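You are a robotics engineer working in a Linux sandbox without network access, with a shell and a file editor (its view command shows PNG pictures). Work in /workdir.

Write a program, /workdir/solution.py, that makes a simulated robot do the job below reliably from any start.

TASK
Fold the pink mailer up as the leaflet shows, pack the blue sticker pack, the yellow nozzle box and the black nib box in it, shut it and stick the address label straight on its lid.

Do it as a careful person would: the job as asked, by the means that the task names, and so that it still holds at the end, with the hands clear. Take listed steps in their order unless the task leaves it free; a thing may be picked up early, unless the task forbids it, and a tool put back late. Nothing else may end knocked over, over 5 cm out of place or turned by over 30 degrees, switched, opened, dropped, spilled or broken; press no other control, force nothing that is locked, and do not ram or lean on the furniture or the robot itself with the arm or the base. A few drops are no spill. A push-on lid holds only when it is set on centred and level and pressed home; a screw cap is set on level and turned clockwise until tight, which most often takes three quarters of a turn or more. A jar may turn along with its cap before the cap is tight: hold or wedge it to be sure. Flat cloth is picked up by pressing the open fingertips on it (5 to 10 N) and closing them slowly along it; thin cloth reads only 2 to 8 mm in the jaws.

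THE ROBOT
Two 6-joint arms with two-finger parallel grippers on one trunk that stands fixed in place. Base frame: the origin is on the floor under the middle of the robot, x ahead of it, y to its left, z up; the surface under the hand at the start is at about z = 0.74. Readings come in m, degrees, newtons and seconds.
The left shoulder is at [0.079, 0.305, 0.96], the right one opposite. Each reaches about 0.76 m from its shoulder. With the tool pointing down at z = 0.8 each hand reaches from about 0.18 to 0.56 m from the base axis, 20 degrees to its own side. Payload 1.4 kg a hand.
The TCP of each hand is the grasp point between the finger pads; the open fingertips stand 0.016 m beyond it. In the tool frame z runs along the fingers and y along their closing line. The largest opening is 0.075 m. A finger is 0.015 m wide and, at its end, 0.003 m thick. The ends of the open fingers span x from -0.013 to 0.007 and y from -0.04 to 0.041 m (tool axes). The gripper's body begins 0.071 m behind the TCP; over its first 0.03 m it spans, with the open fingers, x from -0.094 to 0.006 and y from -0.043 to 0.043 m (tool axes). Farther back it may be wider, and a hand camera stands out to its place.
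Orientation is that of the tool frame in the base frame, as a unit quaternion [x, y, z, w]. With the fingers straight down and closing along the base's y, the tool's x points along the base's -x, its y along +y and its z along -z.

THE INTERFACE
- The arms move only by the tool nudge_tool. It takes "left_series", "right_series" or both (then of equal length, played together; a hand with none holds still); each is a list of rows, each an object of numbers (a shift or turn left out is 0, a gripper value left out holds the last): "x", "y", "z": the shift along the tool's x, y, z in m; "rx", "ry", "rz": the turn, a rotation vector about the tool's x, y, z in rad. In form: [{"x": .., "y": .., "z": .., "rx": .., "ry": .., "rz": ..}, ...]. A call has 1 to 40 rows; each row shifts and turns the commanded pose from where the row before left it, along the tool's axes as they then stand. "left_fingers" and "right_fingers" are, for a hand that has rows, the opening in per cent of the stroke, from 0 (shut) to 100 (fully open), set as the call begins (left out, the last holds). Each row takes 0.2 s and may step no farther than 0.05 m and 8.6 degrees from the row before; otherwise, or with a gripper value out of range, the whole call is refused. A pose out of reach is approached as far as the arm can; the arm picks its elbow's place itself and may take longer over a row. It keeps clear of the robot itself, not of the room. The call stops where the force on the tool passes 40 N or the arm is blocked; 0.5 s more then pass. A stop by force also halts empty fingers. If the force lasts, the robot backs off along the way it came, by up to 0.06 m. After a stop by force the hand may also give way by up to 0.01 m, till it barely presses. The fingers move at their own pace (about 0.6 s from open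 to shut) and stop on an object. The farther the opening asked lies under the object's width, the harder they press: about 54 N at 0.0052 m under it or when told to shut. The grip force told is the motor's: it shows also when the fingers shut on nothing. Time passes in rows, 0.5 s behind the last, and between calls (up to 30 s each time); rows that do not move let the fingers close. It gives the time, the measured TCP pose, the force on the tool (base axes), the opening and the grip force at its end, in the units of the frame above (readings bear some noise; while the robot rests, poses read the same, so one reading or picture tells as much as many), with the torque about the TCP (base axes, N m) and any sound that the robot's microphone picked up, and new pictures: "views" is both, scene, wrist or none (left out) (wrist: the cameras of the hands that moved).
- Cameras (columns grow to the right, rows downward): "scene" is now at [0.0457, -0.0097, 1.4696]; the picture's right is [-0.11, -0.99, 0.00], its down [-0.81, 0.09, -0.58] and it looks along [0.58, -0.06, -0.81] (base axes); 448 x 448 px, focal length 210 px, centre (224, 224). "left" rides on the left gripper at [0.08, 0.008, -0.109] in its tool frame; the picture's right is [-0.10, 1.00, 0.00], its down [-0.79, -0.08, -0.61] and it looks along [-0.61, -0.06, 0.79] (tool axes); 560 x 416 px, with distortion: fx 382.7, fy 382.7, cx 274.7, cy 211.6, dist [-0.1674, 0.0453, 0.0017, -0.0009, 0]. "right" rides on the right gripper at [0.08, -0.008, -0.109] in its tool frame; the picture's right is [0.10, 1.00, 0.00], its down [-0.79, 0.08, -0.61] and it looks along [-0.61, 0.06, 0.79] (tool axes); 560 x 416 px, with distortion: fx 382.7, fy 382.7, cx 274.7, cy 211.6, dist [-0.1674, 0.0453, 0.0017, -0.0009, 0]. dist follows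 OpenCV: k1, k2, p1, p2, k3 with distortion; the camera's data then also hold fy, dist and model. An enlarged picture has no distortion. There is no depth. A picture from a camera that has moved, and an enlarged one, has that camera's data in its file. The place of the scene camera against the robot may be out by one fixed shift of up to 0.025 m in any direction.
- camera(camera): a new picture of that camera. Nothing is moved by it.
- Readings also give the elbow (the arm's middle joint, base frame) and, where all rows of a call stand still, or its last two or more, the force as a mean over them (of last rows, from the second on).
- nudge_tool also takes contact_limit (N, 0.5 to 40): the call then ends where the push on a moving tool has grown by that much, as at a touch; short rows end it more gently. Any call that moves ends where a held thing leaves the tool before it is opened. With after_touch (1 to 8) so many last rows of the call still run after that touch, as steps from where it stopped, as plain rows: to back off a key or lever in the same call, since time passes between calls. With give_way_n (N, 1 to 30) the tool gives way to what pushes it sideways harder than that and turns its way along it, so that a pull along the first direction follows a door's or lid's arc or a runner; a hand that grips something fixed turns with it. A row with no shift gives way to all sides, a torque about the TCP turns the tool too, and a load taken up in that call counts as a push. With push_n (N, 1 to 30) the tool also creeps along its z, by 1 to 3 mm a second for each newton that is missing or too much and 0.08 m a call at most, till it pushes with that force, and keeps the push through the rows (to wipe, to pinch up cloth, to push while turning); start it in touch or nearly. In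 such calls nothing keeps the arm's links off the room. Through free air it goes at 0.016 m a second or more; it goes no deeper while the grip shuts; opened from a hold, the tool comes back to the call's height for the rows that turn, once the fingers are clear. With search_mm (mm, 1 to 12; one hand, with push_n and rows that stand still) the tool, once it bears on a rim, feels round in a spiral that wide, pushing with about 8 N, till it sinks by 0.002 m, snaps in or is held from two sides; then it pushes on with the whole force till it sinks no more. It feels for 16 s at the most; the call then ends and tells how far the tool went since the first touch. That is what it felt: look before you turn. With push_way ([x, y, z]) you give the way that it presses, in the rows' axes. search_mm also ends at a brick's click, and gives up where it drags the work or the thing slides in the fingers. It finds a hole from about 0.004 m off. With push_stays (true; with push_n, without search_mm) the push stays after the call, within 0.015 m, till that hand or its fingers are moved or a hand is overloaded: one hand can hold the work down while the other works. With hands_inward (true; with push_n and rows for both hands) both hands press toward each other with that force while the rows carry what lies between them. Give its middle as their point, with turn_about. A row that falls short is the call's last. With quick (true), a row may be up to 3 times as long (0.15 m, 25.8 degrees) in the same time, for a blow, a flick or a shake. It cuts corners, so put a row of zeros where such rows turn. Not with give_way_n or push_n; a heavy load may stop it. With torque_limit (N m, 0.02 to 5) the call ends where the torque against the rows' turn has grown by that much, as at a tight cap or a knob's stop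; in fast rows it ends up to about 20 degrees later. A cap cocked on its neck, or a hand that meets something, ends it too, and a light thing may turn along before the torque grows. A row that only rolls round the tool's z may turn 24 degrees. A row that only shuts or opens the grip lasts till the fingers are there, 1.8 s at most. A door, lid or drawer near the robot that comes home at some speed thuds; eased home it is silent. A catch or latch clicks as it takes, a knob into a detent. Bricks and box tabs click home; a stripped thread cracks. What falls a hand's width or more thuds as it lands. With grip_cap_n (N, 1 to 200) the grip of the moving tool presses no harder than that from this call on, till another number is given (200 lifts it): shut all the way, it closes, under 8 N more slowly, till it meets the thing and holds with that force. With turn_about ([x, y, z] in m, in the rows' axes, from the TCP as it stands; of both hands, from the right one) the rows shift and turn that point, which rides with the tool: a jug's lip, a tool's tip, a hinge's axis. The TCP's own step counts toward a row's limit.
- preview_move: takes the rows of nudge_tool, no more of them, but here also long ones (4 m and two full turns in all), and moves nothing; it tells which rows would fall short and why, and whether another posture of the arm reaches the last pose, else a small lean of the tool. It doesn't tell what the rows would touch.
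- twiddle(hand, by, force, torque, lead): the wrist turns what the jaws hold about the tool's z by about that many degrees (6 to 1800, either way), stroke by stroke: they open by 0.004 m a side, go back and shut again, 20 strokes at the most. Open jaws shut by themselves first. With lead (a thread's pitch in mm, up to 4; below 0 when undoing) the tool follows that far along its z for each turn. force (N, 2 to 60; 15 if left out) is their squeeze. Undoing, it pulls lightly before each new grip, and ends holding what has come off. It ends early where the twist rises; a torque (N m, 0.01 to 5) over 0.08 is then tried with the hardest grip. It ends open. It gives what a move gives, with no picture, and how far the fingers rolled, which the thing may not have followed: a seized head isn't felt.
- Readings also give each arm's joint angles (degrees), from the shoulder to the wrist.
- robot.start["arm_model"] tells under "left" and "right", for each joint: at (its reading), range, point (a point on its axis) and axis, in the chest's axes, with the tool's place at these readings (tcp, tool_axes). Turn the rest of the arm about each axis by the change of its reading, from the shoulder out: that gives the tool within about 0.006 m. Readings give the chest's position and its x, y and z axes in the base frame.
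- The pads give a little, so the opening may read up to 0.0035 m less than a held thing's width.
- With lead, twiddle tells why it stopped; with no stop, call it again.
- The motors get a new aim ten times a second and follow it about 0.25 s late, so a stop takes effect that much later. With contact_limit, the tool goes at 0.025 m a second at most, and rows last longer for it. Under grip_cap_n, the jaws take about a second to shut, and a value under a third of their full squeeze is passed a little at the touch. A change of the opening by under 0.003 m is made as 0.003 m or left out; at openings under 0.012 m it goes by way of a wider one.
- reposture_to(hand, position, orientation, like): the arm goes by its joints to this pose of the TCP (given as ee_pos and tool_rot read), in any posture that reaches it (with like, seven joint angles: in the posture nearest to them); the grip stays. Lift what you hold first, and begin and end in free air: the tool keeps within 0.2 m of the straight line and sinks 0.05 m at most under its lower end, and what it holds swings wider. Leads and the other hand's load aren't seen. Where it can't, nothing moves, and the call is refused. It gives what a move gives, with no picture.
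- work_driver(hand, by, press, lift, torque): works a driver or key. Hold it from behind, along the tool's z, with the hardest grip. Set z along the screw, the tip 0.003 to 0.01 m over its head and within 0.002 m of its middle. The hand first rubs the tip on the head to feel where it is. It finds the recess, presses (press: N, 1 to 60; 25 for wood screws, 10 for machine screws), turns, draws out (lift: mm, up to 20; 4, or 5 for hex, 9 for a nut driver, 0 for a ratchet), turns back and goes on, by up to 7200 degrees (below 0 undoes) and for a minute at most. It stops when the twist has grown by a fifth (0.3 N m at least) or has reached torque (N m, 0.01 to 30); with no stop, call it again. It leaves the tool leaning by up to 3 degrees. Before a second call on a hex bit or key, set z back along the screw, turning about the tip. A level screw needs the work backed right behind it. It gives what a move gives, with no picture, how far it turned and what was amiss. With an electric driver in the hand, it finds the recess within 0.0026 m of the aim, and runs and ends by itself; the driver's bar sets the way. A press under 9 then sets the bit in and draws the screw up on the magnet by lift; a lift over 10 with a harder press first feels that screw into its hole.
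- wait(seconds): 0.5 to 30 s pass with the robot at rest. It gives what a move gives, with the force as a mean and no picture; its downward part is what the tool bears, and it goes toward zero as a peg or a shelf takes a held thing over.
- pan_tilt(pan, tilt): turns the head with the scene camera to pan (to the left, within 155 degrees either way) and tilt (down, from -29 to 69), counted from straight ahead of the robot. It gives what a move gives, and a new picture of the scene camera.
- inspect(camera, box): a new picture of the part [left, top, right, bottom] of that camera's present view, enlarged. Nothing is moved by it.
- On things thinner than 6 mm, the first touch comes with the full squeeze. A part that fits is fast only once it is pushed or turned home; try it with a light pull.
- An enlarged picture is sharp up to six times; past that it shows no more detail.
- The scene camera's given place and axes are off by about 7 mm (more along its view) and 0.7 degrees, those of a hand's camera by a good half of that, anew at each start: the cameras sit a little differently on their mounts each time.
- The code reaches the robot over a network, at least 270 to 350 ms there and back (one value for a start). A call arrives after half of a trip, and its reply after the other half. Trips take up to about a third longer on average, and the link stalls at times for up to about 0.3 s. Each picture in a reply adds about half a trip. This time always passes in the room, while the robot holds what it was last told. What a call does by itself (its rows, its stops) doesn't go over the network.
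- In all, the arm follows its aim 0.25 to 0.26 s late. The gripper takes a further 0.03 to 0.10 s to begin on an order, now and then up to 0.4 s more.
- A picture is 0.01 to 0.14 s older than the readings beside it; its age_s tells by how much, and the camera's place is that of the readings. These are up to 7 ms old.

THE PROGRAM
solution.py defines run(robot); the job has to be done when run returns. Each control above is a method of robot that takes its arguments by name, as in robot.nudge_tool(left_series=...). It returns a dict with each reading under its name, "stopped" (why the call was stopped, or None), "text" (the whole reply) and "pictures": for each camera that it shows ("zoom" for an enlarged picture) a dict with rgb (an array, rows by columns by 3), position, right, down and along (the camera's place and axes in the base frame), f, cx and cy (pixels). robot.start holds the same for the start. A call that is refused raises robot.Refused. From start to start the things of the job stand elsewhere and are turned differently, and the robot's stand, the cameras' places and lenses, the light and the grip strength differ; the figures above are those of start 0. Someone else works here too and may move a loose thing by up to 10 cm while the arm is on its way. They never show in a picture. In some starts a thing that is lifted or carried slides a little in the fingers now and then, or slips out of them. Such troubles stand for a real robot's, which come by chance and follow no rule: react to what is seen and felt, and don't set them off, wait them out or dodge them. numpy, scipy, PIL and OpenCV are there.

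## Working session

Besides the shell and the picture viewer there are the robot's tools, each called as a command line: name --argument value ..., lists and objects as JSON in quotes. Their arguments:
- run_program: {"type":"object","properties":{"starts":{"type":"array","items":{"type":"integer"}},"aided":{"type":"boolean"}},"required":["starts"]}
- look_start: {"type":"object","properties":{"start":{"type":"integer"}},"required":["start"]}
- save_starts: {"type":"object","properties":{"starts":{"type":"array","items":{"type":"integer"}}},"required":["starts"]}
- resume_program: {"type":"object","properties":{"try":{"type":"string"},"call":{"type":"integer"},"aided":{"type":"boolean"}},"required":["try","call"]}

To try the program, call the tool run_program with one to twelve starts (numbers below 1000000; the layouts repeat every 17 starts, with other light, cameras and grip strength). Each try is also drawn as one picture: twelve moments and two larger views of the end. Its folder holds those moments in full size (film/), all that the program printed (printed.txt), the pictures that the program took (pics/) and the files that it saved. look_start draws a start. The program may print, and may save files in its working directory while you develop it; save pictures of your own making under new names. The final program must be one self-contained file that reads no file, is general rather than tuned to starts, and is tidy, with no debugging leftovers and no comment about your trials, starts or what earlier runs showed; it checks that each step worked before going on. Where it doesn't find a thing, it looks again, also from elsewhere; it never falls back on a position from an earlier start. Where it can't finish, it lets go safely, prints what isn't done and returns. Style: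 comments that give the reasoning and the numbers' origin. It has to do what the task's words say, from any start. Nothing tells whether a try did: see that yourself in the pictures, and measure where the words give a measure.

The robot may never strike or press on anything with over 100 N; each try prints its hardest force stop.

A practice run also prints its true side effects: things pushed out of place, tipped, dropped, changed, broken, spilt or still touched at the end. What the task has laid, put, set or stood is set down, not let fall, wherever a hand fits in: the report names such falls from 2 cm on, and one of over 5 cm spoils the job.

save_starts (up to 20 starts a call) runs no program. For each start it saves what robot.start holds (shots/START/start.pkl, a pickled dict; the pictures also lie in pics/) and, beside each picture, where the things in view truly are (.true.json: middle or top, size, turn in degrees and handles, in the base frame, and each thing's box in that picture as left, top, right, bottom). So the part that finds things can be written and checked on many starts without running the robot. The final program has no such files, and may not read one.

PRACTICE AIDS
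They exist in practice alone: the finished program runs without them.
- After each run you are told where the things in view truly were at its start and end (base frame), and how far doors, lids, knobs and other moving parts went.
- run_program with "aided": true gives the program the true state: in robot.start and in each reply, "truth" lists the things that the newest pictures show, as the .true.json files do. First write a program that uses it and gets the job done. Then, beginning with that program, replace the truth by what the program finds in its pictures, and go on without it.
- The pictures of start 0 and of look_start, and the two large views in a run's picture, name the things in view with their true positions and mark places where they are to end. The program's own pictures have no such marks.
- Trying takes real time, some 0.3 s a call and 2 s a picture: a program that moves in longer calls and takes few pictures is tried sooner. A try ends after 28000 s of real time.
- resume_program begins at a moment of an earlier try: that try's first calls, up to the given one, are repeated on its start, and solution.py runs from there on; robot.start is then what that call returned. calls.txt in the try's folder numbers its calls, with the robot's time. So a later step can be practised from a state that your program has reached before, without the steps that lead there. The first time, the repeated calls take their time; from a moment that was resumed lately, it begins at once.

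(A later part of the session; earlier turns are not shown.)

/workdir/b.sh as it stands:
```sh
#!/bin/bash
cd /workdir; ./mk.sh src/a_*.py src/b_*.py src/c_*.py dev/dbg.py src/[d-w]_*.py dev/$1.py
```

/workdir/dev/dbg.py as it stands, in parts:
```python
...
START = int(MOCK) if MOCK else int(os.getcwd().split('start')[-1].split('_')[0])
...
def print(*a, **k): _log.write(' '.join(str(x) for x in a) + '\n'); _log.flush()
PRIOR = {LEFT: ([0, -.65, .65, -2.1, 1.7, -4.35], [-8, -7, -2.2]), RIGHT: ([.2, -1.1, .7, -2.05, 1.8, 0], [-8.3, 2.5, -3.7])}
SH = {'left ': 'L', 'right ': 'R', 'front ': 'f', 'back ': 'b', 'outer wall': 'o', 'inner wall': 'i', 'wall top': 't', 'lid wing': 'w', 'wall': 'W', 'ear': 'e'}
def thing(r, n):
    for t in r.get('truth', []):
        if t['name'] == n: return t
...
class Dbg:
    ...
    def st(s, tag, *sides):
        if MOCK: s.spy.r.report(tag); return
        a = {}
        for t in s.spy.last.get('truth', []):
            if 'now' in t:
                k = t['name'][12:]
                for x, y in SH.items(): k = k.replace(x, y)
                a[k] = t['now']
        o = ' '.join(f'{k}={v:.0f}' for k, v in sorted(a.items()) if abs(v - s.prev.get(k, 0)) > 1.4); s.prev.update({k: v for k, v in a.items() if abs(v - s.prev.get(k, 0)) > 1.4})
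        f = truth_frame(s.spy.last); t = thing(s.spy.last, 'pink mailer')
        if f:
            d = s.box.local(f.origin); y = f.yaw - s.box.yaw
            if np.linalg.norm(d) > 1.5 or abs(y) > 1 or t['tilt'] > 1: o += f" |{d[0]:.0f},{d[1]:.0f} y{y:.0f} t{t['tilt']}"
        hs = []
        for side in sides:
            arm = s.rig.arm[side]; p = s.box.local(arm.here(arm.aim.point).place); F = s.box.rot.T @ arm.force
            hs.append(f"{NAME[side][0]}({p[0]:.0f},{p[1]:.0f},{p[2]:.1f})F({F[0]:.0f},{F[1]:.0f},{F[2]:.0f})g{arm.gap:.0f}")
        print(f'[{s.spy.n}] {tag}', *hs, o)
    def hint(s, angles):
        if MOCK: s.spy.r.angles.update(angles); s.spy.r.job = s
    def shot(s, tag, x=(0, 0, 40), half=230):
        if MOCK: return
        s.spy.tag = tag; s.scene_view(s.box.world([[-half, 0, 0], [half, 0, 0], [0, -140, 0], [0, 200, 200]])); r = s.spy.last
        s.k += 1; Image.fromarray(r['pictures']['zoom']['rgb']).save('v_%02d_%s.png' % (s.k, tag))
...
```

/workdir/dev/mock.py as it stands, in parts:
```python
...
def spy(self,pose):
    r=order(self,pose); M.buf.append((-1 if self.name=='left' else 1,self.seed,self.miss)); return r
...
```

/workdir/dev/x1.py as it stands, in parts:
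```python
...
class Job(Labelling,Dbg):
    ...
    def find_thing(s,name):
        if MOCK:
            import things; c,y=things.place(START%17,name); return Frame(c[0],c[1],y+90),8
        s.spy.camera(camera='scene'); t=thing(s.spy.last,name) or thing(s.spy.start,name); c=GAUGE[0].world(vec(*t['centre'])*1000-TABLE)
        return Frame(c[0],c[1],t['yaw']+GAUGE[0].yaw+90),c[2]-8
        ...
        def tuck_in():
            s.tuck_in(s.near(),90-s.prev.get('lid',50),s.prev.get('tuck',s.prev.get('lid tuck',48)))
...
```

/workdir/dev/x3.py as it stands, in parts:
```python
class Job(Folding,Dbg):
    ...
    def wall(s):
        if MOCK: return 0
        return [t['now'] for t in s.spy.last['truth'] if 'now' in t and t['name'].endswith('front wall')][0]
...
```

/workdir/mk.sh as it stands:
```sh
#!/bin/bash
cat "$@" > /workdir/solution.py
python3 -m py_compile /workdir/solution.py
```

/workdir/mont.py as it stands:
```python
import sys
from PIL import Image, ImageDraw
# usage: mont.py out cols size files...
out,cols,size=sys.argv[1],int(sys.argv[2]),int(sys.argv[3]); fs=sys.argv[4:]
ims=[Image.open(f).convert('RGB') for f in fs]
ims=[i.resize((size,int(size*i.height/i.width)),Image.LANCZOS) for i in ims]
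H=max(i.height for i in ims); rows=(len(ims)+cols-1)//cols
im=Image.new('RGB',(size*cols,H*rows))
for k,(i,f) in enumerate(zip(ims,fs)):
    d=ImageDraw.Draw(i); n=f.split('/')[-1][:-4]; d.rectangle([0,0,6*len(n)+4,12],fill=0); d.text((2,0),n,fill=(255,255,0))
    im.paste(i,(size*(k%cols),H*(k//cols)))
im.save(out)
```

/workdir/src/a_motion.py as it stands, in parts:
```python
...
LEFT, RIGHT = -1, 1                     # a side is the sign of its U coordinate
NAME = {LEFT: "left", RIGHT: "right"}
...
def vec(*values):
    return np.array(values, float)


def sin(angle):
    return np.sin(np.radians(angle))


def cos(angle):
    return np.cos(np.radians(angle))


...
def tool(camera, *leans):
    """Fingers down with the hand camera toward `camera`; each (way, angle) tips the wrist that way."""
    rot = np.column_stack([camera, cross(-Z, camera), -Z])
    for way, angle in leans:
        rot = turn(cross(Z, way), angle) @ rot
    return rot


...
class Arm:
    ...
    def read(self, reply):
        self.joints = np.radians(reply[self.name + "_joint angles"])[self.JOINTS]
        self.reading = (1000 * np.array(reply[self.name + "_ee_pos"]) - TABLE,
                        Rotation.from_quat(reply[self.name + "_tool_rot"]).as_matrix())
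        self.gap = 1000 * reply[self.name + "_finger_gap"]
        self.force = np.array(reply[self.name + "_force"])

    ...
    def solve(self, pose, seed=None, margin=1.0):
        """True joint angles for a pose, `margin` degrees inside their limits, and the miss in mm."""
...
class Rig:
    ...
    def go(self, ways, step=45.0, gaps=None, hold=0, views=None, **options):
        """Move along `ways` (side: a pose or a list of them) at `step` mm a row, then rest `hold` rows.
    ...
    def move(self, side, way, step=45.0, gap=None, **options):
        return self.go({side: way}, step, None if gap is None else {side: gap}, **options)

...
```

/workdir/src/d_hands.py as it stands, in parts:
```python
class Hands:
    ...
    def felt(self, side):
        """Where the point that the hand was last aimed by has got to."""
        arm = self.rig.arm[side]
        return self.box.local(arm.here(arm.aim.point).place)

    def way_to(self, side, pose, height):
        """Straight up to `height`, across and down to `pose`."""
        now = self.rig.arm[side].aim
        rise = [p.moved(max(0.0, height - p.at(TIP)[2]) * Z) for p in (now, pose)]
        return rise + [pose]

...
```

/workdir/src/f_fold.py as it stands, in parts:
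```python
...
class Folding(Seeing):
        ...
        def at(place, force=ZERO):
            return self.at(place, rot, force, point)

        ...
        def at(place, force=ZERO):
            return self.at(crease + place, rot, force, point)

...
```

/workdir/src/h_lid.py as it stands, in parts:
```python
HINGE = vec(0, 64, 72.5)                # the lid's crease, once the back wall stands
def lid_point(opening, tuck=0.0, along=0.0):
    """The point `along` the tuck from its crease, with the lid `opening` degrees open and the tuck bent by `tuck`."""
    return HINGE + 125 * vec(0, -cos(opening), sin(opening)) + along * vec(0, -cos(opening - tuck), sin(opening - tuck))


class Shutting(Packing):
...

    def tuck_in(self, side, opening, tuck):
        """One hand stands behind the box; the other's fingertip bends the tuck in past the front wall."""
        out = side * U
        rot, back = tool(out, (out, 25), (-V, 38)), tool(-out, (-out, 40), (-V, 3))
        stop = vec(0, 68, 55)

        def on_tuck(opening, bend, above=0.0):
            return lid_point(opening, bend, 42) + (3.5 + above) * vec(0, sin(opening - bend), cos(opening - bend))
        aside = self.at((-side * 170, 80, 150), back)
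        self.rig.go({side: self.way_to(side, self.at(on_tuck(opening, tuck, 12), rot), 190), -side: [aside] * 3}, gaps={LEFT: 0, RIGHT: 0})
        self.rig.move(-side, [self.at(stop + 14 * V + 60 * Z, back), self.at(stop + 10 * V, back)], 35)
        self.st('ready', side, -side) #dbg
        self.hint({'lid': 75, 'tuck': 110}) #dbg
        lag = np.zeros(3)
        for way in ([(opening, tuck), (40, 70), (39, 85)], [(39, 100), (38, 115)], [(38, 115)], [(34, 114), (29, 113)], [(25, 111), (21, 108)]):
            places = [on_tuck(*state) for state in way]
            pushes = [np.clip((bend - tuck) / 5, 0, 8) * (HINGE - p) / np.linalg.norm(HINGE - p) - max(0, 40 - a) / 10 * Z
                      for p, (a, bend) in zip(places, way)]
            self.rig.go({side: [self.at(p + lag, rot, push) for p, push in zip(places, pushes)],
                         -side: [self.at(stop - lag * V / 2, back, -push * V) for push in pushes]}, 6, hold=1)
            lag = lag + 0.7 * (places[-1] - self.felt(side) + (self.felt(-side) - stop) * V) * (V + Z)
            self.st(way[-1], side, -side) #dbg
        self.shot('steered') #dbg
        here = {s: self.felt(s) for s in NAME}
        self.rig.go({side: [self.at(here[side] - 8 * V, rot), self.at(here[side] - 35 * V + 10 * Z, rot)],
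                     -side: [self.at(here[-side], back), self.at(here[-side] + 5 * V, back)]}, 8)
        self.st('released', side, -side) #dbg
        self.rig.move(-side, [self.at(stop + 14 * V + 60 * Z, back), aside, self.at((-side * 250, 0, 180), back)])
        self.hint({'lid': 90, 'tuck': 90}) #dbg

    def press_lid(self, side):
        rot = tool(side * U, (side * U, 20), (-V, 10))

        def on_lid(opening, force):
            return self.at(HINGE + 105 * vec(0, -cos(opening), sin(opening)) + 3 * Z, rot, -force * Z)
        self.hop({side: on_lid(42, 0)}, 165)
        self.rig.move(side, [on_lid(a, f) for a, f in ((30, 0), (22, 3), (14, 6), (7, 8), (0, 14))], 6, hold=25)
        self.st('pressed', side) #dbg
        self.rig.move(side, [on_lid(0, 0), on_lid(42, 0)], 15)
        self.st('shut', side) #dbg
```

```bash
cd /workdir; python3 - <<'E'
p='dev/x1.py'; s=open(p).read()
s=s.replace("""s.spy.camera(camera='scene'); t=thing(s.spy.last,name) or thing(s.spy.start,name); c=""","""s.spy.camera(camera='scene'); sys.path.insert(0,'/workdir/dev'); import things; t=thing(s.spy.last,name) or things.T[START%17][name]; c=""")
open(p,'w').write(s)
p='dev/dbg.py'; s=open(p).read()
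s=s.replace("'lid wing': 'w',","'lid wing': 'w', 'tuck flap': 'tuck',")
open(p,'w').write(s)
E
./b.sh x1; python3 mont.py /tmp/m.png 2 640 runs/047_start9/v_*.png
```

```text
(no output)
```

resume_program --try "047_start9" --call 167 --aided true

```text
start 9: the program ran to its end; ended at 638 s after 111 calls; force stops 0; side effects: none; picture: runs/048_start9/film.png
truly, at the start (base frame, m): pink mailer middle [0.432, -0.023, 0.741], turned -64.0 degrees; blue sticker pack middle [0.521, -0.464, 0.756], turned -101.0 degrees; pink mailer inside top [0.435, -0.022, 0.743], turned -64.0 degrees; yellow nozzle box middle [0.605, -0.48, 0.756], turned -101.0 degrees; black nib box middle [0.438, -0.447, 0.756], turned -101.0 degrees; address label middle [0.372, 0.33, 0.815], turned -106.0 degrees; label feeder middle [0.409, 0.319, 0.777], turned -106.0 degrees; pink mailer left inner wall middle [0.339, 0.172, 0.741], turned to 0.0 degrees (shut 90.0, open 0.0); pink mailer left wall top middle [0.355, 0.137, 0.741], turned to 0.0 degrees (shut 90.0, open 0.0); order goods board middle [0.521, -0.464, 0.744], turned -101.0 degrees; pink mailer left outer wall middle [0.372, 0.102, 0.741], turned to 0.0 degrees (shut 90.0, open 0.0); pink mailer left back ear middle [0.465, 0.135, 0.741], turned to 0.0 degrees (shut 90.0, open 0.0); pink mailer left front ear middle [0.288, 0.05, 0.741], turned to -0.0 degrees (shut 90.0, open 0.0); pink mailer left lid wing middle [0.559, 0.169, 0.741], turned to 0.0 degrees (shut 90.0, open 0.0)
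truly, at the end (base frame, m): pink mailer middle [0.343, -0.022, 0.741], turned -87.0 degrees; address label middle [0.36, -0.04, 0.845], turned -87.0 degrees; label feeder middle [0.409, 0.319, 0.777], turned -106.0 degrees; order goods board middle [0.521, -0.464, 0.744], turned -101.0 degrees; pink mailer right wall top middle [0.348, -0.123, 0.813], turned to 82.5 degrees (shut 90.0, open 0.0); pink mailer right lid wing middle [0.343, -0.114, 0.825], turned to 91.2 degrees (shut 90.0, open 0.0); pink mailer right outer wall middle [0.348, -0.126, 0.777], turned to 89.7 degrees (shut 90.0, open 0.0); pink mailer right back ear middle [0.382, -0.121, 0.775], turned to 89.6 degrees (shut 90.0, open 0.0); pink mailer left wall top middle [0.339, 0.078, 0.813], turned to 83.6 degrees (shut 90.0, open 0.0); pink mailer left lid wing middle [0.335, 0.068, 0.825], turned to 92.2 degrees (shut 90.0, open 0.0); pink mailer left outer wall middle [0.339, 0.081, 0.777], turned to 89.7 degrees (shut 90.0, open 0.0); pink mailer left front ear middle [0.304, 0.076, 0.775], turned to 89.6 degrees (shut 90.0, open 0.0); pink mailer tuck flap middle [0.27, -0.026, 0.879], turned to 37.2 degrees (shut 90.0, open 0.0); pink mailer left inner wall middle [0.339, 0.074, 0.778], turned to 95.8 degrees (shut 90.0, open 0.0); pink mailer left back ear middle [0.373, 0.079, 0.775], turned to 89.6 degrees (shut 90.0, open 0.0)
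truly, parts that move: pink mailer left inner wall turns from 90 (shut) to 0 (open) degrees: 0 at the start, 0 to 112.7 on the way, 95.8 at the end; pink mailer left wall top turns from 90 (shut) to 0 (open) degrees: 0 at the start, 0 to 84.9 on the way, 83.6 at the end; pink mailer left outer wall turns from 90 (shut) to 0 (open) degrees: 0 at the start, 0 to 90.4 on the way, 89.7 at the end; pink mailer left back ear turns from 90 (shut) to 0 (open) degrees: 0 at the start, 0 to 91.8 on the way, 89.6 at the end; pink mailer left front ear turns from 90 (shut) to 0 (open) degrees: -0 at the start, -0 to 95.5 on the way, 89.6 at the end; pink mailer left lid wing turns from 90 (shut) to 0 (open) degrees: 0 at the start, 0 to 172 on the way, 92.2 at the end; pink mailer right back ear turns from 90 (shut) to 0 (open) degrees: 89.5 at the start, 89.1 to 91.5 on the way, 89.6 at the end; pink mailer right outer wall turns from 90 (shut) to 0 (open) degrees: 33.4 at the start, 33.4 to 90.4 on the way, 89.7 at the end
```

```bash
cd /workdir; cat $(ls -d runs/*start9|tail -1)/log.txt | cut -c1-200
```

```text
resumed after roll 0.2999999999999545
[173] held r(469,77,14.5)F(-0,-0,2)g51 
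[174] over r(-53,-13,111.2)F(3,-2,-1)g51 bW=89
[175] down r(-49,-14,14.3)F(2,-2,10)g51 fW=89
    blue sticker pack [-48.    0.7  11. ] -90.0 0
[182] held r(452,-5,13.0)F(0,-0,-0)g39 
[183] over r(60,-15,109.8)F(4,-4,-0)g39 
[184] down r(59,-12,11.5)F(-0,-1,7)g39 
    black nib box [60.1  2.9 11. ] -90.0 0
[191] held r(457,167,18.0)F(1,3,2)g47 
[192] over r(8,-13,110.6)F(2,-4,-1)g47 
[193] down r(7,-12,9.9)F(2,-2,9)g47 
    yellow nozzle box [ 8.2  6.7 11. ] -90.0 0
    blue sticker pack [-51.9   2.8  11. ] 87.0 0
    black nib box [64.2  3.8 11. ] -86.0 0
    yellow nozzle box [ 8.2  6.7 11. ] -90.0 0
== goods: call 199 t=452
[202] lid held r(126,82,148.3)F(0,-0,-1)g46 l(-64,62,188.4)F(1,-2,1)g2 
[203] swept r(118,36,148.7)F(2,2,1)g46 l(-63,61,186.9)F(-2,1,6)g2 Rw=39 |-2,-4 y-3 t0
[204] swept r(85,29,148.7)F(2,-3,-0)g46 l(-63,60,187.1)F(-2,-1,5)g2 Rw=111 |-1,-3 y-2 t0
[205] swept r(61,57,149.8)F(2,-7,-1)g46 l(-62,61,186.5)F(-2,1,6)g2 Rw=172
[206] clamped r(57,60,148.0)F(1,5,1)g7 l(-63,63,188.4)F(-1,-2,0)g3 
[209] wing r(62,61,213.6)F(0,-0,-2)g50 Rw=95
[211] lid held l(-125,80,153.4)F(-0,-1,2)g46 r(62,64,186.3)F(-0,-0,0)g2 
[212] swept l(-119,36,151.5)F(-3,6,1)g46 r(63,61,184.6)F(2,-9,4)g2 Lw=36 |3,-4 y2 t0
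[213] swept l(-83,28,152.6)F(-3,-3,1)g46 r(61,61,184.8)F(1,-3,4)g2 Lw=107 |2,-2 y1 t0
[214] swept l(-59,58,152.5)F(-2,-9,-1)g46 r(62,61,184.4)F(0,4,9)g2 Lw=169
[215] clamped l(-57,60,149.4)F(-0,-7,1)g7 r(61,63,186.8)F(1,0,0)g3 Lw=172
[218] wing l(-62,60,214.7)F(1,1,-2)g50 Lw=92
== wings: call 219 t=494
[222] 50 l(-45,40,214.0)F(-3,-0,8)g2 lid=4 tuck=48 |-0,-1 y-1 t2
[223] 100 l(-47,34,198.9)F(-0,-1,6)g2 tuck=82
[226] tuck l(-110,16,244.2)F(2,3,-1)g30 lid=2 tuck=46
== tuck: call 227 t=518
[228] over r(1,59,221.4)F(-4,7,4)g30 tuck=52
[229] 70 r(4,6,186.9)F(-3,2,6)g30 bW=91 lid=31 tuck=57
[230] 38 r(4,-42,145.5)F(-1,3,2)g30 lid=56 tuck=50
[231] 6 r(4,-68,84.4)F(0,0,3)g30 Rw=93 lid=84 tuck=46 |0,2 y0 t0
[232] lowered r(-0,-29,207.2)F(1,-1,-2)g30 lid=52 |0,3 y0 t0
== lower: call 233 t=539
[235] ready r(-0,-78,158.7)F(1,-1,2)g0 l(-1,77,58.9)F(-0,-1,2)g0 
[236] (39, 85) r(2,-58,126.5)F(3,-2,3)g0 l(-0,61,56.9)F(2,5,1)g0 lid=67 |1,-5 y2 t0
[237] (38, 115) r(1,-49,112.9)F(2,-2,3)g0 l(-1,56,55.0)F(-2,-0,4)g0 lid=71 |1,-11 y3 t0
[238] (38, 115) r(2,-53,111.5)F(-1,1,2)g0 l(-2,51,52.2)F(-1,-3,2)g0  |2,-17 y4 t0
[239] (29, 113) r(2,-63,95.7)F(-0,-0,3)g0 l(-3,51,50.1)F(-0,1,0)g0 lid=81 |2,-18 y4 t0
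[240] (21, 108) r(-1,-68,83.2)F(2,-2,7)g0 l(-4,52,49.3)F(-1,-3,1)g0 Rw=92 lid=87 tuck=40 |2,-19 y4 t0
[242] released r(-2,-103,93.2)F(-1,2,-1)g0 l(-4,56,51.5)F(-3,-7,1)g0 lid=79 |2,-21 y4 t0
== in: call 244 t=561
[247] pressed r(7,-46,76.9)F(3,-3,24)g0 fW=91 lid=88 tuck=26
[248] shut r(-1,-14,144.3)F(2,-4,-1)g0 lid=56 tuck=36
== press: call 249 t=576
[260] peeled l(-350,-17,176.7)F(-1,3,1)g0 
[264] laid l(22,-19,90.7)F(-1,1,3)g0 lid=86 |1,-3 y0 t0
[269] open l(21,-15,85.3)F(3,5,2)g42 lid=87 |3,-10 y-3 t0
    address label [21.7 -4.9 76. ] -2.0 2
[274] stuck l(18,-34,163.3)F(-5,-3,-2)g30 lid=56 |1,-66 y-2 t0
    address label [ 20.6 -51.  105. ] -2.0 33
== label: call 277 t=637
```

```bash
cd /workdir; ls runs/048_start9/v_*; python3 mont.py /tmp/m.png 4 440 runs/048_start9/v_*.png
```

```text
runs/048_start9/v_09_open.png
runs/048_start9/v_10_goods.png
runs/048_start9/v_11_wings.png
runs/048_start9/v_12_tuck.png
runs/048_start9/v_13_lower.png
runs/048_start9/v_14_steered.png
runs/048_start9/v_15_in.png
runs/048_start9/v_16_press.png
runs/048_start9/v_17_closed.png
runs/048_start9/v_18_label.png
runs/048_start9/v_19_end.png
```

View /tmp/m.png

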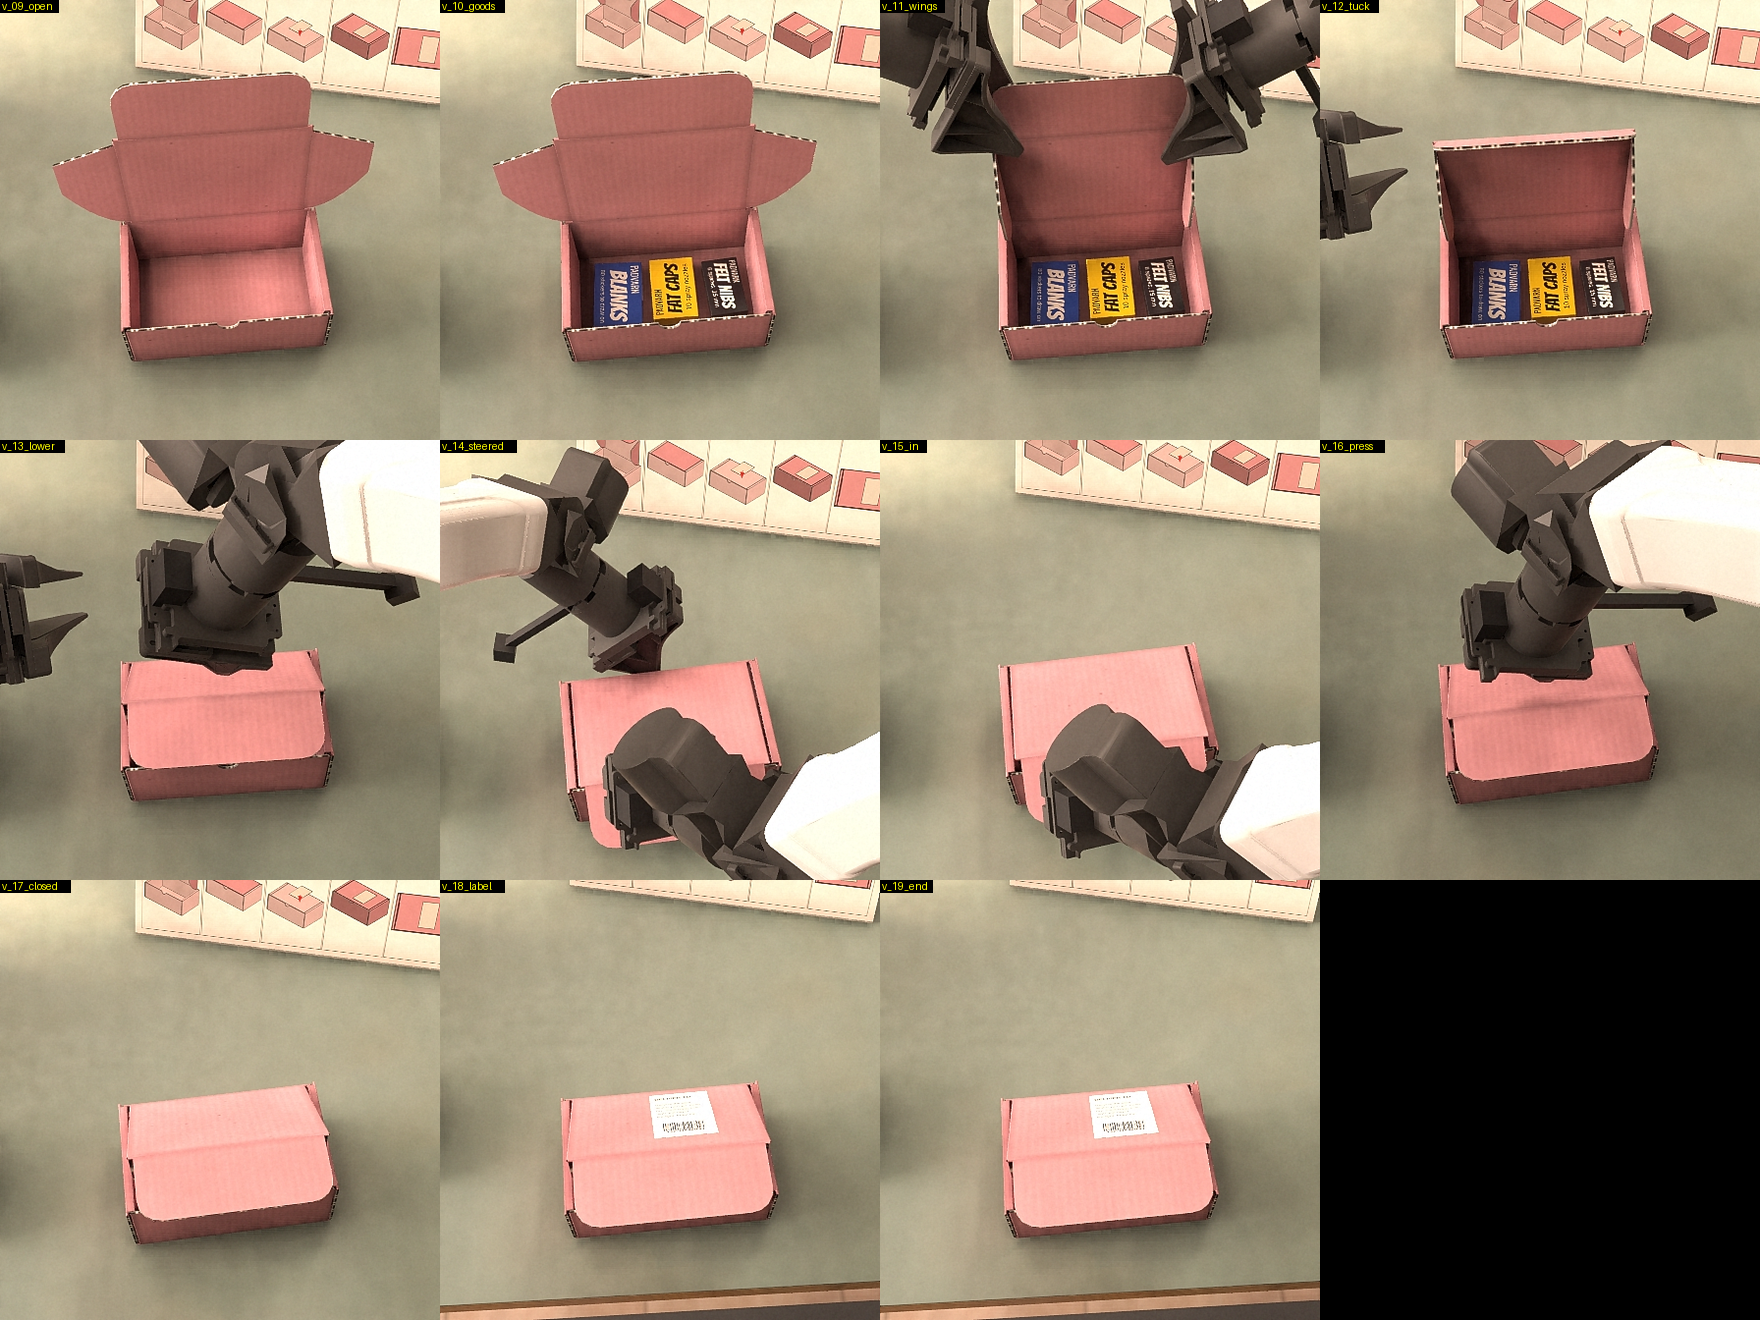

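```bash
cd /workdir
python3 - <<'E'
p='src/h_lid.py'; s=open(p).read()
a=s.index("    def tuck_in(self"); b=s.index("    def press_lid(")
s=s[:a]+'''    def tuck_in(self, side, opening, tuck):
        """One hand stands behind the box; the other's fingertip bends the tuck in past the front wall."""
        out = side * U
        rot, back = tool(out, (out, 25), (-V, 38)), tool(-out, (-out, 40), (-V, 3))
        stop = vec(0, 69, 55)

        def on_tuck(angle, bend, above=0.0):
            return lid_point(angle, bend, 50) + (3 + above) * vec(0, sin(angle - bend), cos(angle - bend))

        def push(angle, bend):
            """The force that holds both creases; each takes about 300 N mm when it is 35 degrees off its rest."""
            arms = [on_tuck(angle, bend) - pivot for pivot in (HINGE, lid_point(angle))]
            moments = 300 * np.clip(vec(opening - angle, bend - tuck) / 35, -1, 1)
            return vec(0, *np.linalg.solve([[-arm[2], arm[1]] for arm in arms], moments))
        aside = self.at((-side * 170, 80, 150), back)
        self.rig.go({side: self.way_to(side, self.at(on_tuck(opening, tuck, 12), rot), 190), -side: [aside] * 3}, gaps={LEFT: 0, RIGHT: 0})
        self.rig.move(-side, [self.at(stop + 14 * V + 60 * Z, back), self.at(stop + 8 * V, back), self.at(stop, back)], 25)
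        self.st('ready', side, -side) #dbg
        self.hint({'lid': 75, 'tuck': 110}) #dbg
        lag, low = np.zeros(3), min(opening - 9, 29)
        for way in ([(opening, tuck), (low + 1, tuck + 6)], [(low - 1, tuck + 16)], [(low + 1, 78), (35, 93)], [(40, 106), (40, 113)], [(39, 113)], [(32, 113), (24, 111)]):
            self.rig.go({side: [self.at(on_tuck(*state) + lag, rot, push(*state)) for state in way],
                         -side: [self.at(stop, back, -max(0, push(*state)[1] - 1) * V) for state in way]}, 5, hold=1)
            lag = lag + 0.8 * (on_tuck(*way[-1]) - self.felt(side) + (self.felt(-side) - stop) * V) * (V + Z)
            self.st((way[-1], on_tuck(*way[-1]), push(*way[-1])), side, -side) #dbg
        self.shot('steered') #dbg
        here = {s: self.felt(s) for s in NAME}
        self.rig.go({side: [self.at(here[side] - 4 * V, rot), self.at(here[side] - 25 * V + 20 * Z, rot)],
                     -side: [self.at(here[-side], back), self.at(here[-side] + 5 * V, back)]}, 8)
        self.st('released', side, -side) #dbg
        self.rig.move(-side, [self.at(stop + 14 * V + 60 * Z, back), aside, self.at((-side * 250, 0, 180), back)])
        self.hint({'lid': 90, 'tuck': 90}) #dbg

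'''+s[b:]
open(p,'w').write(s)
p='dev/x1.py'; s=open(p).read()
s=s.replace("STOP=99","STOP=16")
open(p,'w').write(s)
p='dev/dbg.py'; s=open(p).read()
s=s.replace("        print(f'[{s.spy.n}] {tag}', *hs, o)","        print(f'[{s.spy.n}] {tag}'.replace('array','').replace(' ',''), *hs, o)")
open(p,'w').write(s)
E
./b.sh x1; python3 dev/mock.py 9 366,-68 2>&1 | sed -n '/^lower/,$p' | cut -c1-160
```

```text
lower
  over joint=4(l4) plates=0(l:f-b/tuck)
in
  ready plates=0(r:f+b/back) card=0(r:plate/lid)
  ((30, 54), array([  0. , -91.2, 117.4]), array([ 0. ,  0.8, -0.8])) plates=0(r:f+b/back)
press
time 533
```

resume_program --try "048_start9" --call 233 --aided true

```text
start 9: the program ran to its end; ended at 592 s after 24 calls; force stops 9, the hardest at 46 N; side effects: none; picture: runs/049_start9/film.png
truly, at the start (base frame, m): pink mailer middle [0.432, -0.023, 0.741], turned -64.0 degrees; blue sticker pack middle [0.521, -0.464, 0.756], turned -101.0 degrees; pink mailer inside top [0.435, -0.022, 0.743], turned -64.0 degrees; yellow nozzle box middle [0.605, -0.48, 0.756], turned -101.0 degrees; black nib box middle [0.438, -0.447, 0.756], turned -101.0 degrees; address label middle [0.372, 0.33, 0.815], turned -106.0 degrees; label feeder middle [0.409, 0.319, 0.777], turned -106.0 degrees; pink mailer left inner wall middle [0.339, 0.172, 0.741], turned to 0.0 degrees (shut 90.0, open 0.0); pink mailer left wall top middle [0.355, 0.137, 0.741], turned to 0.0 degrees (shut 90.0, open 0.0); order goods board middle [0.521, -0.464, 0.744], turned -101.0 degrees; pink mailer left outer wall middle [0.372, 0.102, 0.741], turned to 0.0 degrees (shut 90.0, open 0.0); pink mailer left back ear middle [0.465, 0.135, 0.741], turned to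 0.0 degrees (shut 90.0, open 0.0); pink mailer left front ear middle [0.288, 0.05, 0.741], turned to -0.0 degrees (shut 90.0, open 0.0); pink mailer left lid wing middle [0.559, 0.169, 0.741], turned to 0.0 degrees (shut 90.0, open 0.0)
truly, at the end (base frame, m): pink mailer middle [0.46, -0.004, 0.741], turned -101.0 degrees; blue sticker pack middle [0.47, 0.043, 0.751], turned 169.0 degrees; pink mailer inside top [0.463, -0.005, 0.743], turned -101.0 degrees; yellow nozzle box middle [0.6, -0.485, 0.756], turned -102.0 degrees; black nib box middle [0.411, -0.233, 0.748], turned 177.0 degrees; address label middle [0.372, 0.33, 0.815], turned -106.0 degrees; pink mailer lid middle [0.525, -0.017, 0.875], turned to -1.2 degrees (shut 90.0, open 0.0); pink mailer tuck flap middle [0.528, -0.018, 0.969], turned to -0.2 degrees (shut 90.0, open 0.0); pink mailer left wall top middle [0.479, 0.094, 0.813], turned to 84.4 degrees (shut 90.0, open 0.0); pink mailer front wall middle [0.396, 0.009, 0.777], turned to 89.2 degrees (shut 90.0, open 0.0); pink mailer right wall top middle [0.44, -0.102, 0.813], turned to 83.4 degrees (shut 90.0, open 0.0); pink mailer left lid wing middle [0.548, 0.099, 0.875], turned to 0.0 degrees (shut 90.0, open 0.0); pink mailer back wall middle [0.523, -0.017, 0.777], turned to 89.3 degrees (shut 90.0, open 0.0); pink mailer right lid wing middle [0.502, -0.134, 0.875], turned to 0.1 degrees (shut 90.0, open 0.0); pink mailer left inner wall middle [0.478, 0.09, 0.778], turned to 95.0 degrees (shut 90.0, open 0.0); pink mailer left outer wall middle [0.48, 0.097, 0.777], turned to 89.6 degrees (shut 90.0, open 0.0)
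truly, parts that move: pink mailer left inner wall turns from 90 (shut) to 0 (open) degrees: 0 at the start, 0 to 95 on the way, 95 at the end; pink mailer left wall top turns from 90 (shut) to 0 (open) degrees: 0 at the start, 0 to 84.4 on the way, 84.4 at the end; pink mailer left outer wall turns from 90 (shut) to 0 (open) degrees: 0 at the start, 0 to 89.6 on the way, 89.6 at the end; pink mailer left back ear turns from 90 (shut) to 0 (open) degrees: 0 at the start, 0 to 0 on the way, 0 at the end; pink mailer left front ear turns from 90 (shut) to 0 (open) degrees: -0 at the start, -0 to -0 on the way, -0 at the end; pink mailer left lid wing turns from 90 (shut) to 0 (open) degrees: 0 at the start, 0 to 0 on the way, 0 at the end; pink mailer right wall top turns from 90 (shut) to 0 (open) degrees: 83.4 at the start, 83.4 to 83.4 on the way, 83.4 at the end; pink mailer right lid wing turns from 90 (shut) to 0 (open) degrees: 0.1 at the start, 0.1 to 0.1 on the way, 0.1 at the end
```

```bash
cd /workdir; cat $(ls -d runs/*start9|tail -1)/log.txt | cut -c1-200
```

```text
resumed after tuck 4.2000000000000455
  !! 228 right short: row 2 (row 2: joint 4 at its end (1 is at the shoulder); short by 0.026 m and 0.0 degrees)
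[228]over r(574,76,170.1)F(-5,-9,-4)g28 Lw=0 Rw=0
  !! 229 right short: row 7 (row 7: joint 4 at its end (1 is at the shoulder); short by 0.008 m and 3.0 degrees)
[229]70 r(513,57,167.6)F(3,3,-1)g28 
  !! 230 right short: row 5 (row 5: joint 4 at its end (1 is at the shoulder); short by 0.008 m and 3.0 degrees)
[230]38 r(478,46,169.7)F(2,3,-1)g28 
  !! 231 right short: row 28 (row 28: joint 6 at its end (1 is at the shoulder); short by 0.001 m and 8.0 degrees)
[231]6 r(237,-47,178.9)F(0,6,-0)g28 lid=-0 tuck=0
  !! 232 right short: row 8 (row 8: joint 6 at its end (1 is at the shoulder); short by 0.001 m and 7.0 degrees)
[232]lowered r(136,-94,165.9)F(2,2,0)g28 
== lower: call 233 t=538
  !! 234 right short: row 16 (row 16: joint 6 at its end (1 is at the shoulder); short by 0.003 m and 7.0 degrees)
[235]ready r(72,-81,213.0)F(0,3,0)g0 l(-484,-180,34.9)F(-2,2,-1)g0 
  !! 236 right short: row 18 (row 18: joint 6 at its end (1 is at the shoulder); short by 0.005 m and 8.0 degrees)
[236]((30,6.0),([0.,-88.7,158.1]),([0.,-19.6,9.])) r(31,-71,193.2)F(1,-1,2)g0 l(-483,-180,34.8)F(-1,0,-1)g0 
  !! 237 right short: row 28 (row 28: joint 3, 6 at its end (1 is at the shoulder); short by 0.002 m and 7.0 degrees)
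[237]((28,16.0),([0.,-94.7,144.5]),([0.,5.3,-4.3])) r(-21,-211,170.2)F(0,-1,2)g0 l(-474,-184,35.3)F(-1,1,-2)g0 
  !! 238 right short: row 21 (row 21: the arm would meet the robot's body; short by 0.005 m and 4.0 degrees)
[238]((35,93),([0.,-67.4,103.4]),([0.,4.9,-3.4])) r(-22,-291,130.3)F(-0,6,6)g0 l(-467,-186,34.6)F(-1,-1,0)g0 
  !! 239 right short: row 1 (row 1: the arm would meet the robot's body; short by 0.005 m and 3.0 degrees)
[239]((40,113),([0.,-49.2,105.9]),([0.,4.9,-4.1])) r(-22,-291,130.3)F(1,5,7)g0 l(-469,-185,34.6)F(1,-1,1)g0 
  !! 240 right short: row 1 (row 1: the arm would meet the robot's body; short by 0.006 m and 3.0 degrees)
[240]((39,113),([0.,-49.8,103.9]),([0.,4.9,-4.])) r(-22,-291,130.3)F(1,6,6)g0 l(-469,-185,34.6)F(1,-2,0)g0 
  !! 241 right short: row 1 (row 1: the arm would meet the robot's body; short by 0.005 m and 2.0 degrees)
[241]((24,111),([0.,-55.8,73.6]),([0.,5.7,-2.6])) r(-22,-291,130.3)F(-1,5,7)g0 l(-469,-185,34.8)F(1,-2,0)g0 
  !! 243 left short: row 15 (row 15: the arm would meet the robot's body; short by 0.008 m and 0.0 degrees)
[243]released r(-21,-294,126.3)F(-1,-0,2)g0 l(-428,-247,112.8)F(-1,2,-1)g0 
== in: call 245 t=576
[248]pressed l(-8,-60,65.5)F(-1,-1,2)g0 
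[249]shut l(1,-14,147.4)F(-3,-6,-2)g0 
== press: call 250 t=591
```

```bash
cd /workdir; ls; cat b.sh; wc -l src/* dev/*.py; cat dev/x1.py
```

```text
__pycache__
b.sh
dev
geo.py
last.sh
mk.sh
mont.py
pics
res.py
runs
shots
solution.py
src
start0
state
#!/bin/bash
cd /workdir; ./mk.sh src/a_*.py src/b_*.py src/c_*.py dev/dbg.py src/[d-w]_*.py dev/$1.py
   274 src/a_motion.py
    55 src/b_mailer.py
   330 src/c_eyes.py
    38 src/d_hands.py
    57 src/e_seeing.py
   298 src/f_fold.py
    45 src/g_pack.py
   120 src/h_lid.py
    55 src/i_label.py
     5 dev/a.py
    48 dev/cal.py
    25 dev/cal2.py
    20 dev/calls.py
    37 dev/col.py
    12 dev/cpl.py
   116 dev/dbg.py
    30 dev/e1.py
    20 dev/e2.py
    25 dev/e3.py
    41 dev/e4.py
    17 dev/e5.py
    63 dev/e6.py
    65 dev/e7.py
    17 dev/e8.py
    26 dev/e9.py
    31 dev/kin.py
    24 dev/lay.py
    20 dev/lay2.py
    81 dev/lib0.py
    43 dev/lib1.py
   123 dev/lib2.py
    57 dev/mock.py
    12 dev/ov.py
    18 dev/prim.py
    12 dev/q.py
    27 dev/q1.py
    36 dev/q2.py
    22 dev/q3.py
    18 dev/q4.py
    14 dev/q5.py
     8 dev/q6.py
    24 dev/qq.py
    38 dev/rect.py
    21 dev/stiff.py
    12 dev/t1.py
    12 dev/t2.py
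    14 dev/t3.py
    32 dev/t4.py
    13 dev/things.py
    22 dev/tips.py
    56 dev/x1.py
    44 dev/x2.py
    86 dev/x3.py
    17 dev/zb.py
  2776 total
TARGET={0:(360,-20),5:(405,-90),7:(390,-110),9:(405,-90),10:(375,0),12:(365,20),14:(395,0),11:(375,50),3:(360,-50),16:(360,-120)}
class Job(Labelling,Dbg):
    def find_label(s):
        if MOCK:
            import things; c,y=things.place(START%17,'address label'); return Frame(c[0],c[1],y+90)
        s.spy.camera(camera='scene'); t=thing(s.spy.last,'address label'); return Frame(*GAUGE[0].world(vec(*t['centre'])*1000)[:2],t['yaw']+GAUGE[0].yaw)
    def find_thing(s,name):
        if MOCK:
            import things; c,y=things.place(START%17,name); return Frame(c[0],c[1],y+90),8
        s.spy.camera(camera='scene'); sys.path.insert(0,'/workdir/dev'); import things; t=thing(s.spy.last,name) or things.T[START%17][name]; c=GAUGE[0].world(vec(*t['centre'])*1000-TABLE)
        return Frame(c[0],c[1],t['yaw']+GAUGE[0].yaw+90),c[2]-8
    def goods(s,*names):
        if MOCK: return
        s.spy.camera(camera='scene')
        for n in names:
            t=thing(s.spy.last,n)
            if t: print('   ',n,s.box.local(GAUGE[0].world(vec(*t['centre'])*1000-TABLE)),round(wrap(t['yaw']+GAUGE[0].yaw-s.box.yaw,180),1),t['tilt'])
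    def __init__(s,robot):
        spy=Spy(robot); s.setup(spy); s.rig=Rig(spy); s.hint({})
    def near(s): return RIGHT if s.box.origin[1]<0 else LEFT
    def steps(s):
        push,tilt=[(13,10),(17,10),(14,3),(14,20)][VAR%4]
        def cal():
            s.box=Frame(*MOCK_BOX,0) if MOCK else None
            s.park() if MOCK else s.find_mailer()
            s.calibrate_arms(); s.set_gauge()
        def sides():
            s.raise_side(LEFT); s.relocate(); s.raise_side(RIGHT)
        def goods():
            s.park(); s.shot('open')
            for n in GOODS: s.pack(n)
            s.park(); s.goods(*GOODS)
        def wings():
            s.rig.go({d:s.beside_lid(d,(d*170,30,230)) for d in NAME}); s.fold_wing(s.near()); s.relocate(); s.fold_wing(-s.near())
        def tuck_in():
            s.tuck_in(s.near(),90-s.prev.get('lid',50),s.prev.get('tuck',s.prev.get('lid tuck',48)))
        def label():
            s.park(); s.shot('closed'); s.relocate(); s.stick_label(s.peel_label()); s.park()
        return [('cal',cal),('drag',s.square_blank),('front',lambda:s.fold_front(s.near())),('fearL',lambda:s.fold_front_ear(LEFT)),('fearR',lambda:s.fold_front_ear(RIGHT)),
            ('bearL',lambda:s.crease_back_ear(LEFT)),('bearR',lambda:s.crease_back_ear(RIGHT)),
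            ('sides',sides),('back',lambda:s.raise_back(s.near())),('roll',lambda:s.roll_sides(s.near())),('goods',goods),
            ('wings',wings),('tuck',lambda:s.fold_tuck(-s.near())),('lower',lambda:s.lower_lid(s.near())),('in',tuck_in),('press',lambda:s.press_lid(s.near())),('label',label)][:STOP]
STOP=16
def run(robot):
    j=Job(robot); done=j.restore(); j.reaim=done=='back' and j.spy.n==127
    try:
        for name,f in j.steps():
            if done:
                if name==done: done=None
                continue
            if MOCK: print(name)
            f(); j.relocate()
            if name not in('cal','drag'): j.snap(name,False)
            j.mark(name)
    except Failed as e: print('FAILED',e)
    j.shot('end'); j.spy.dump()
```

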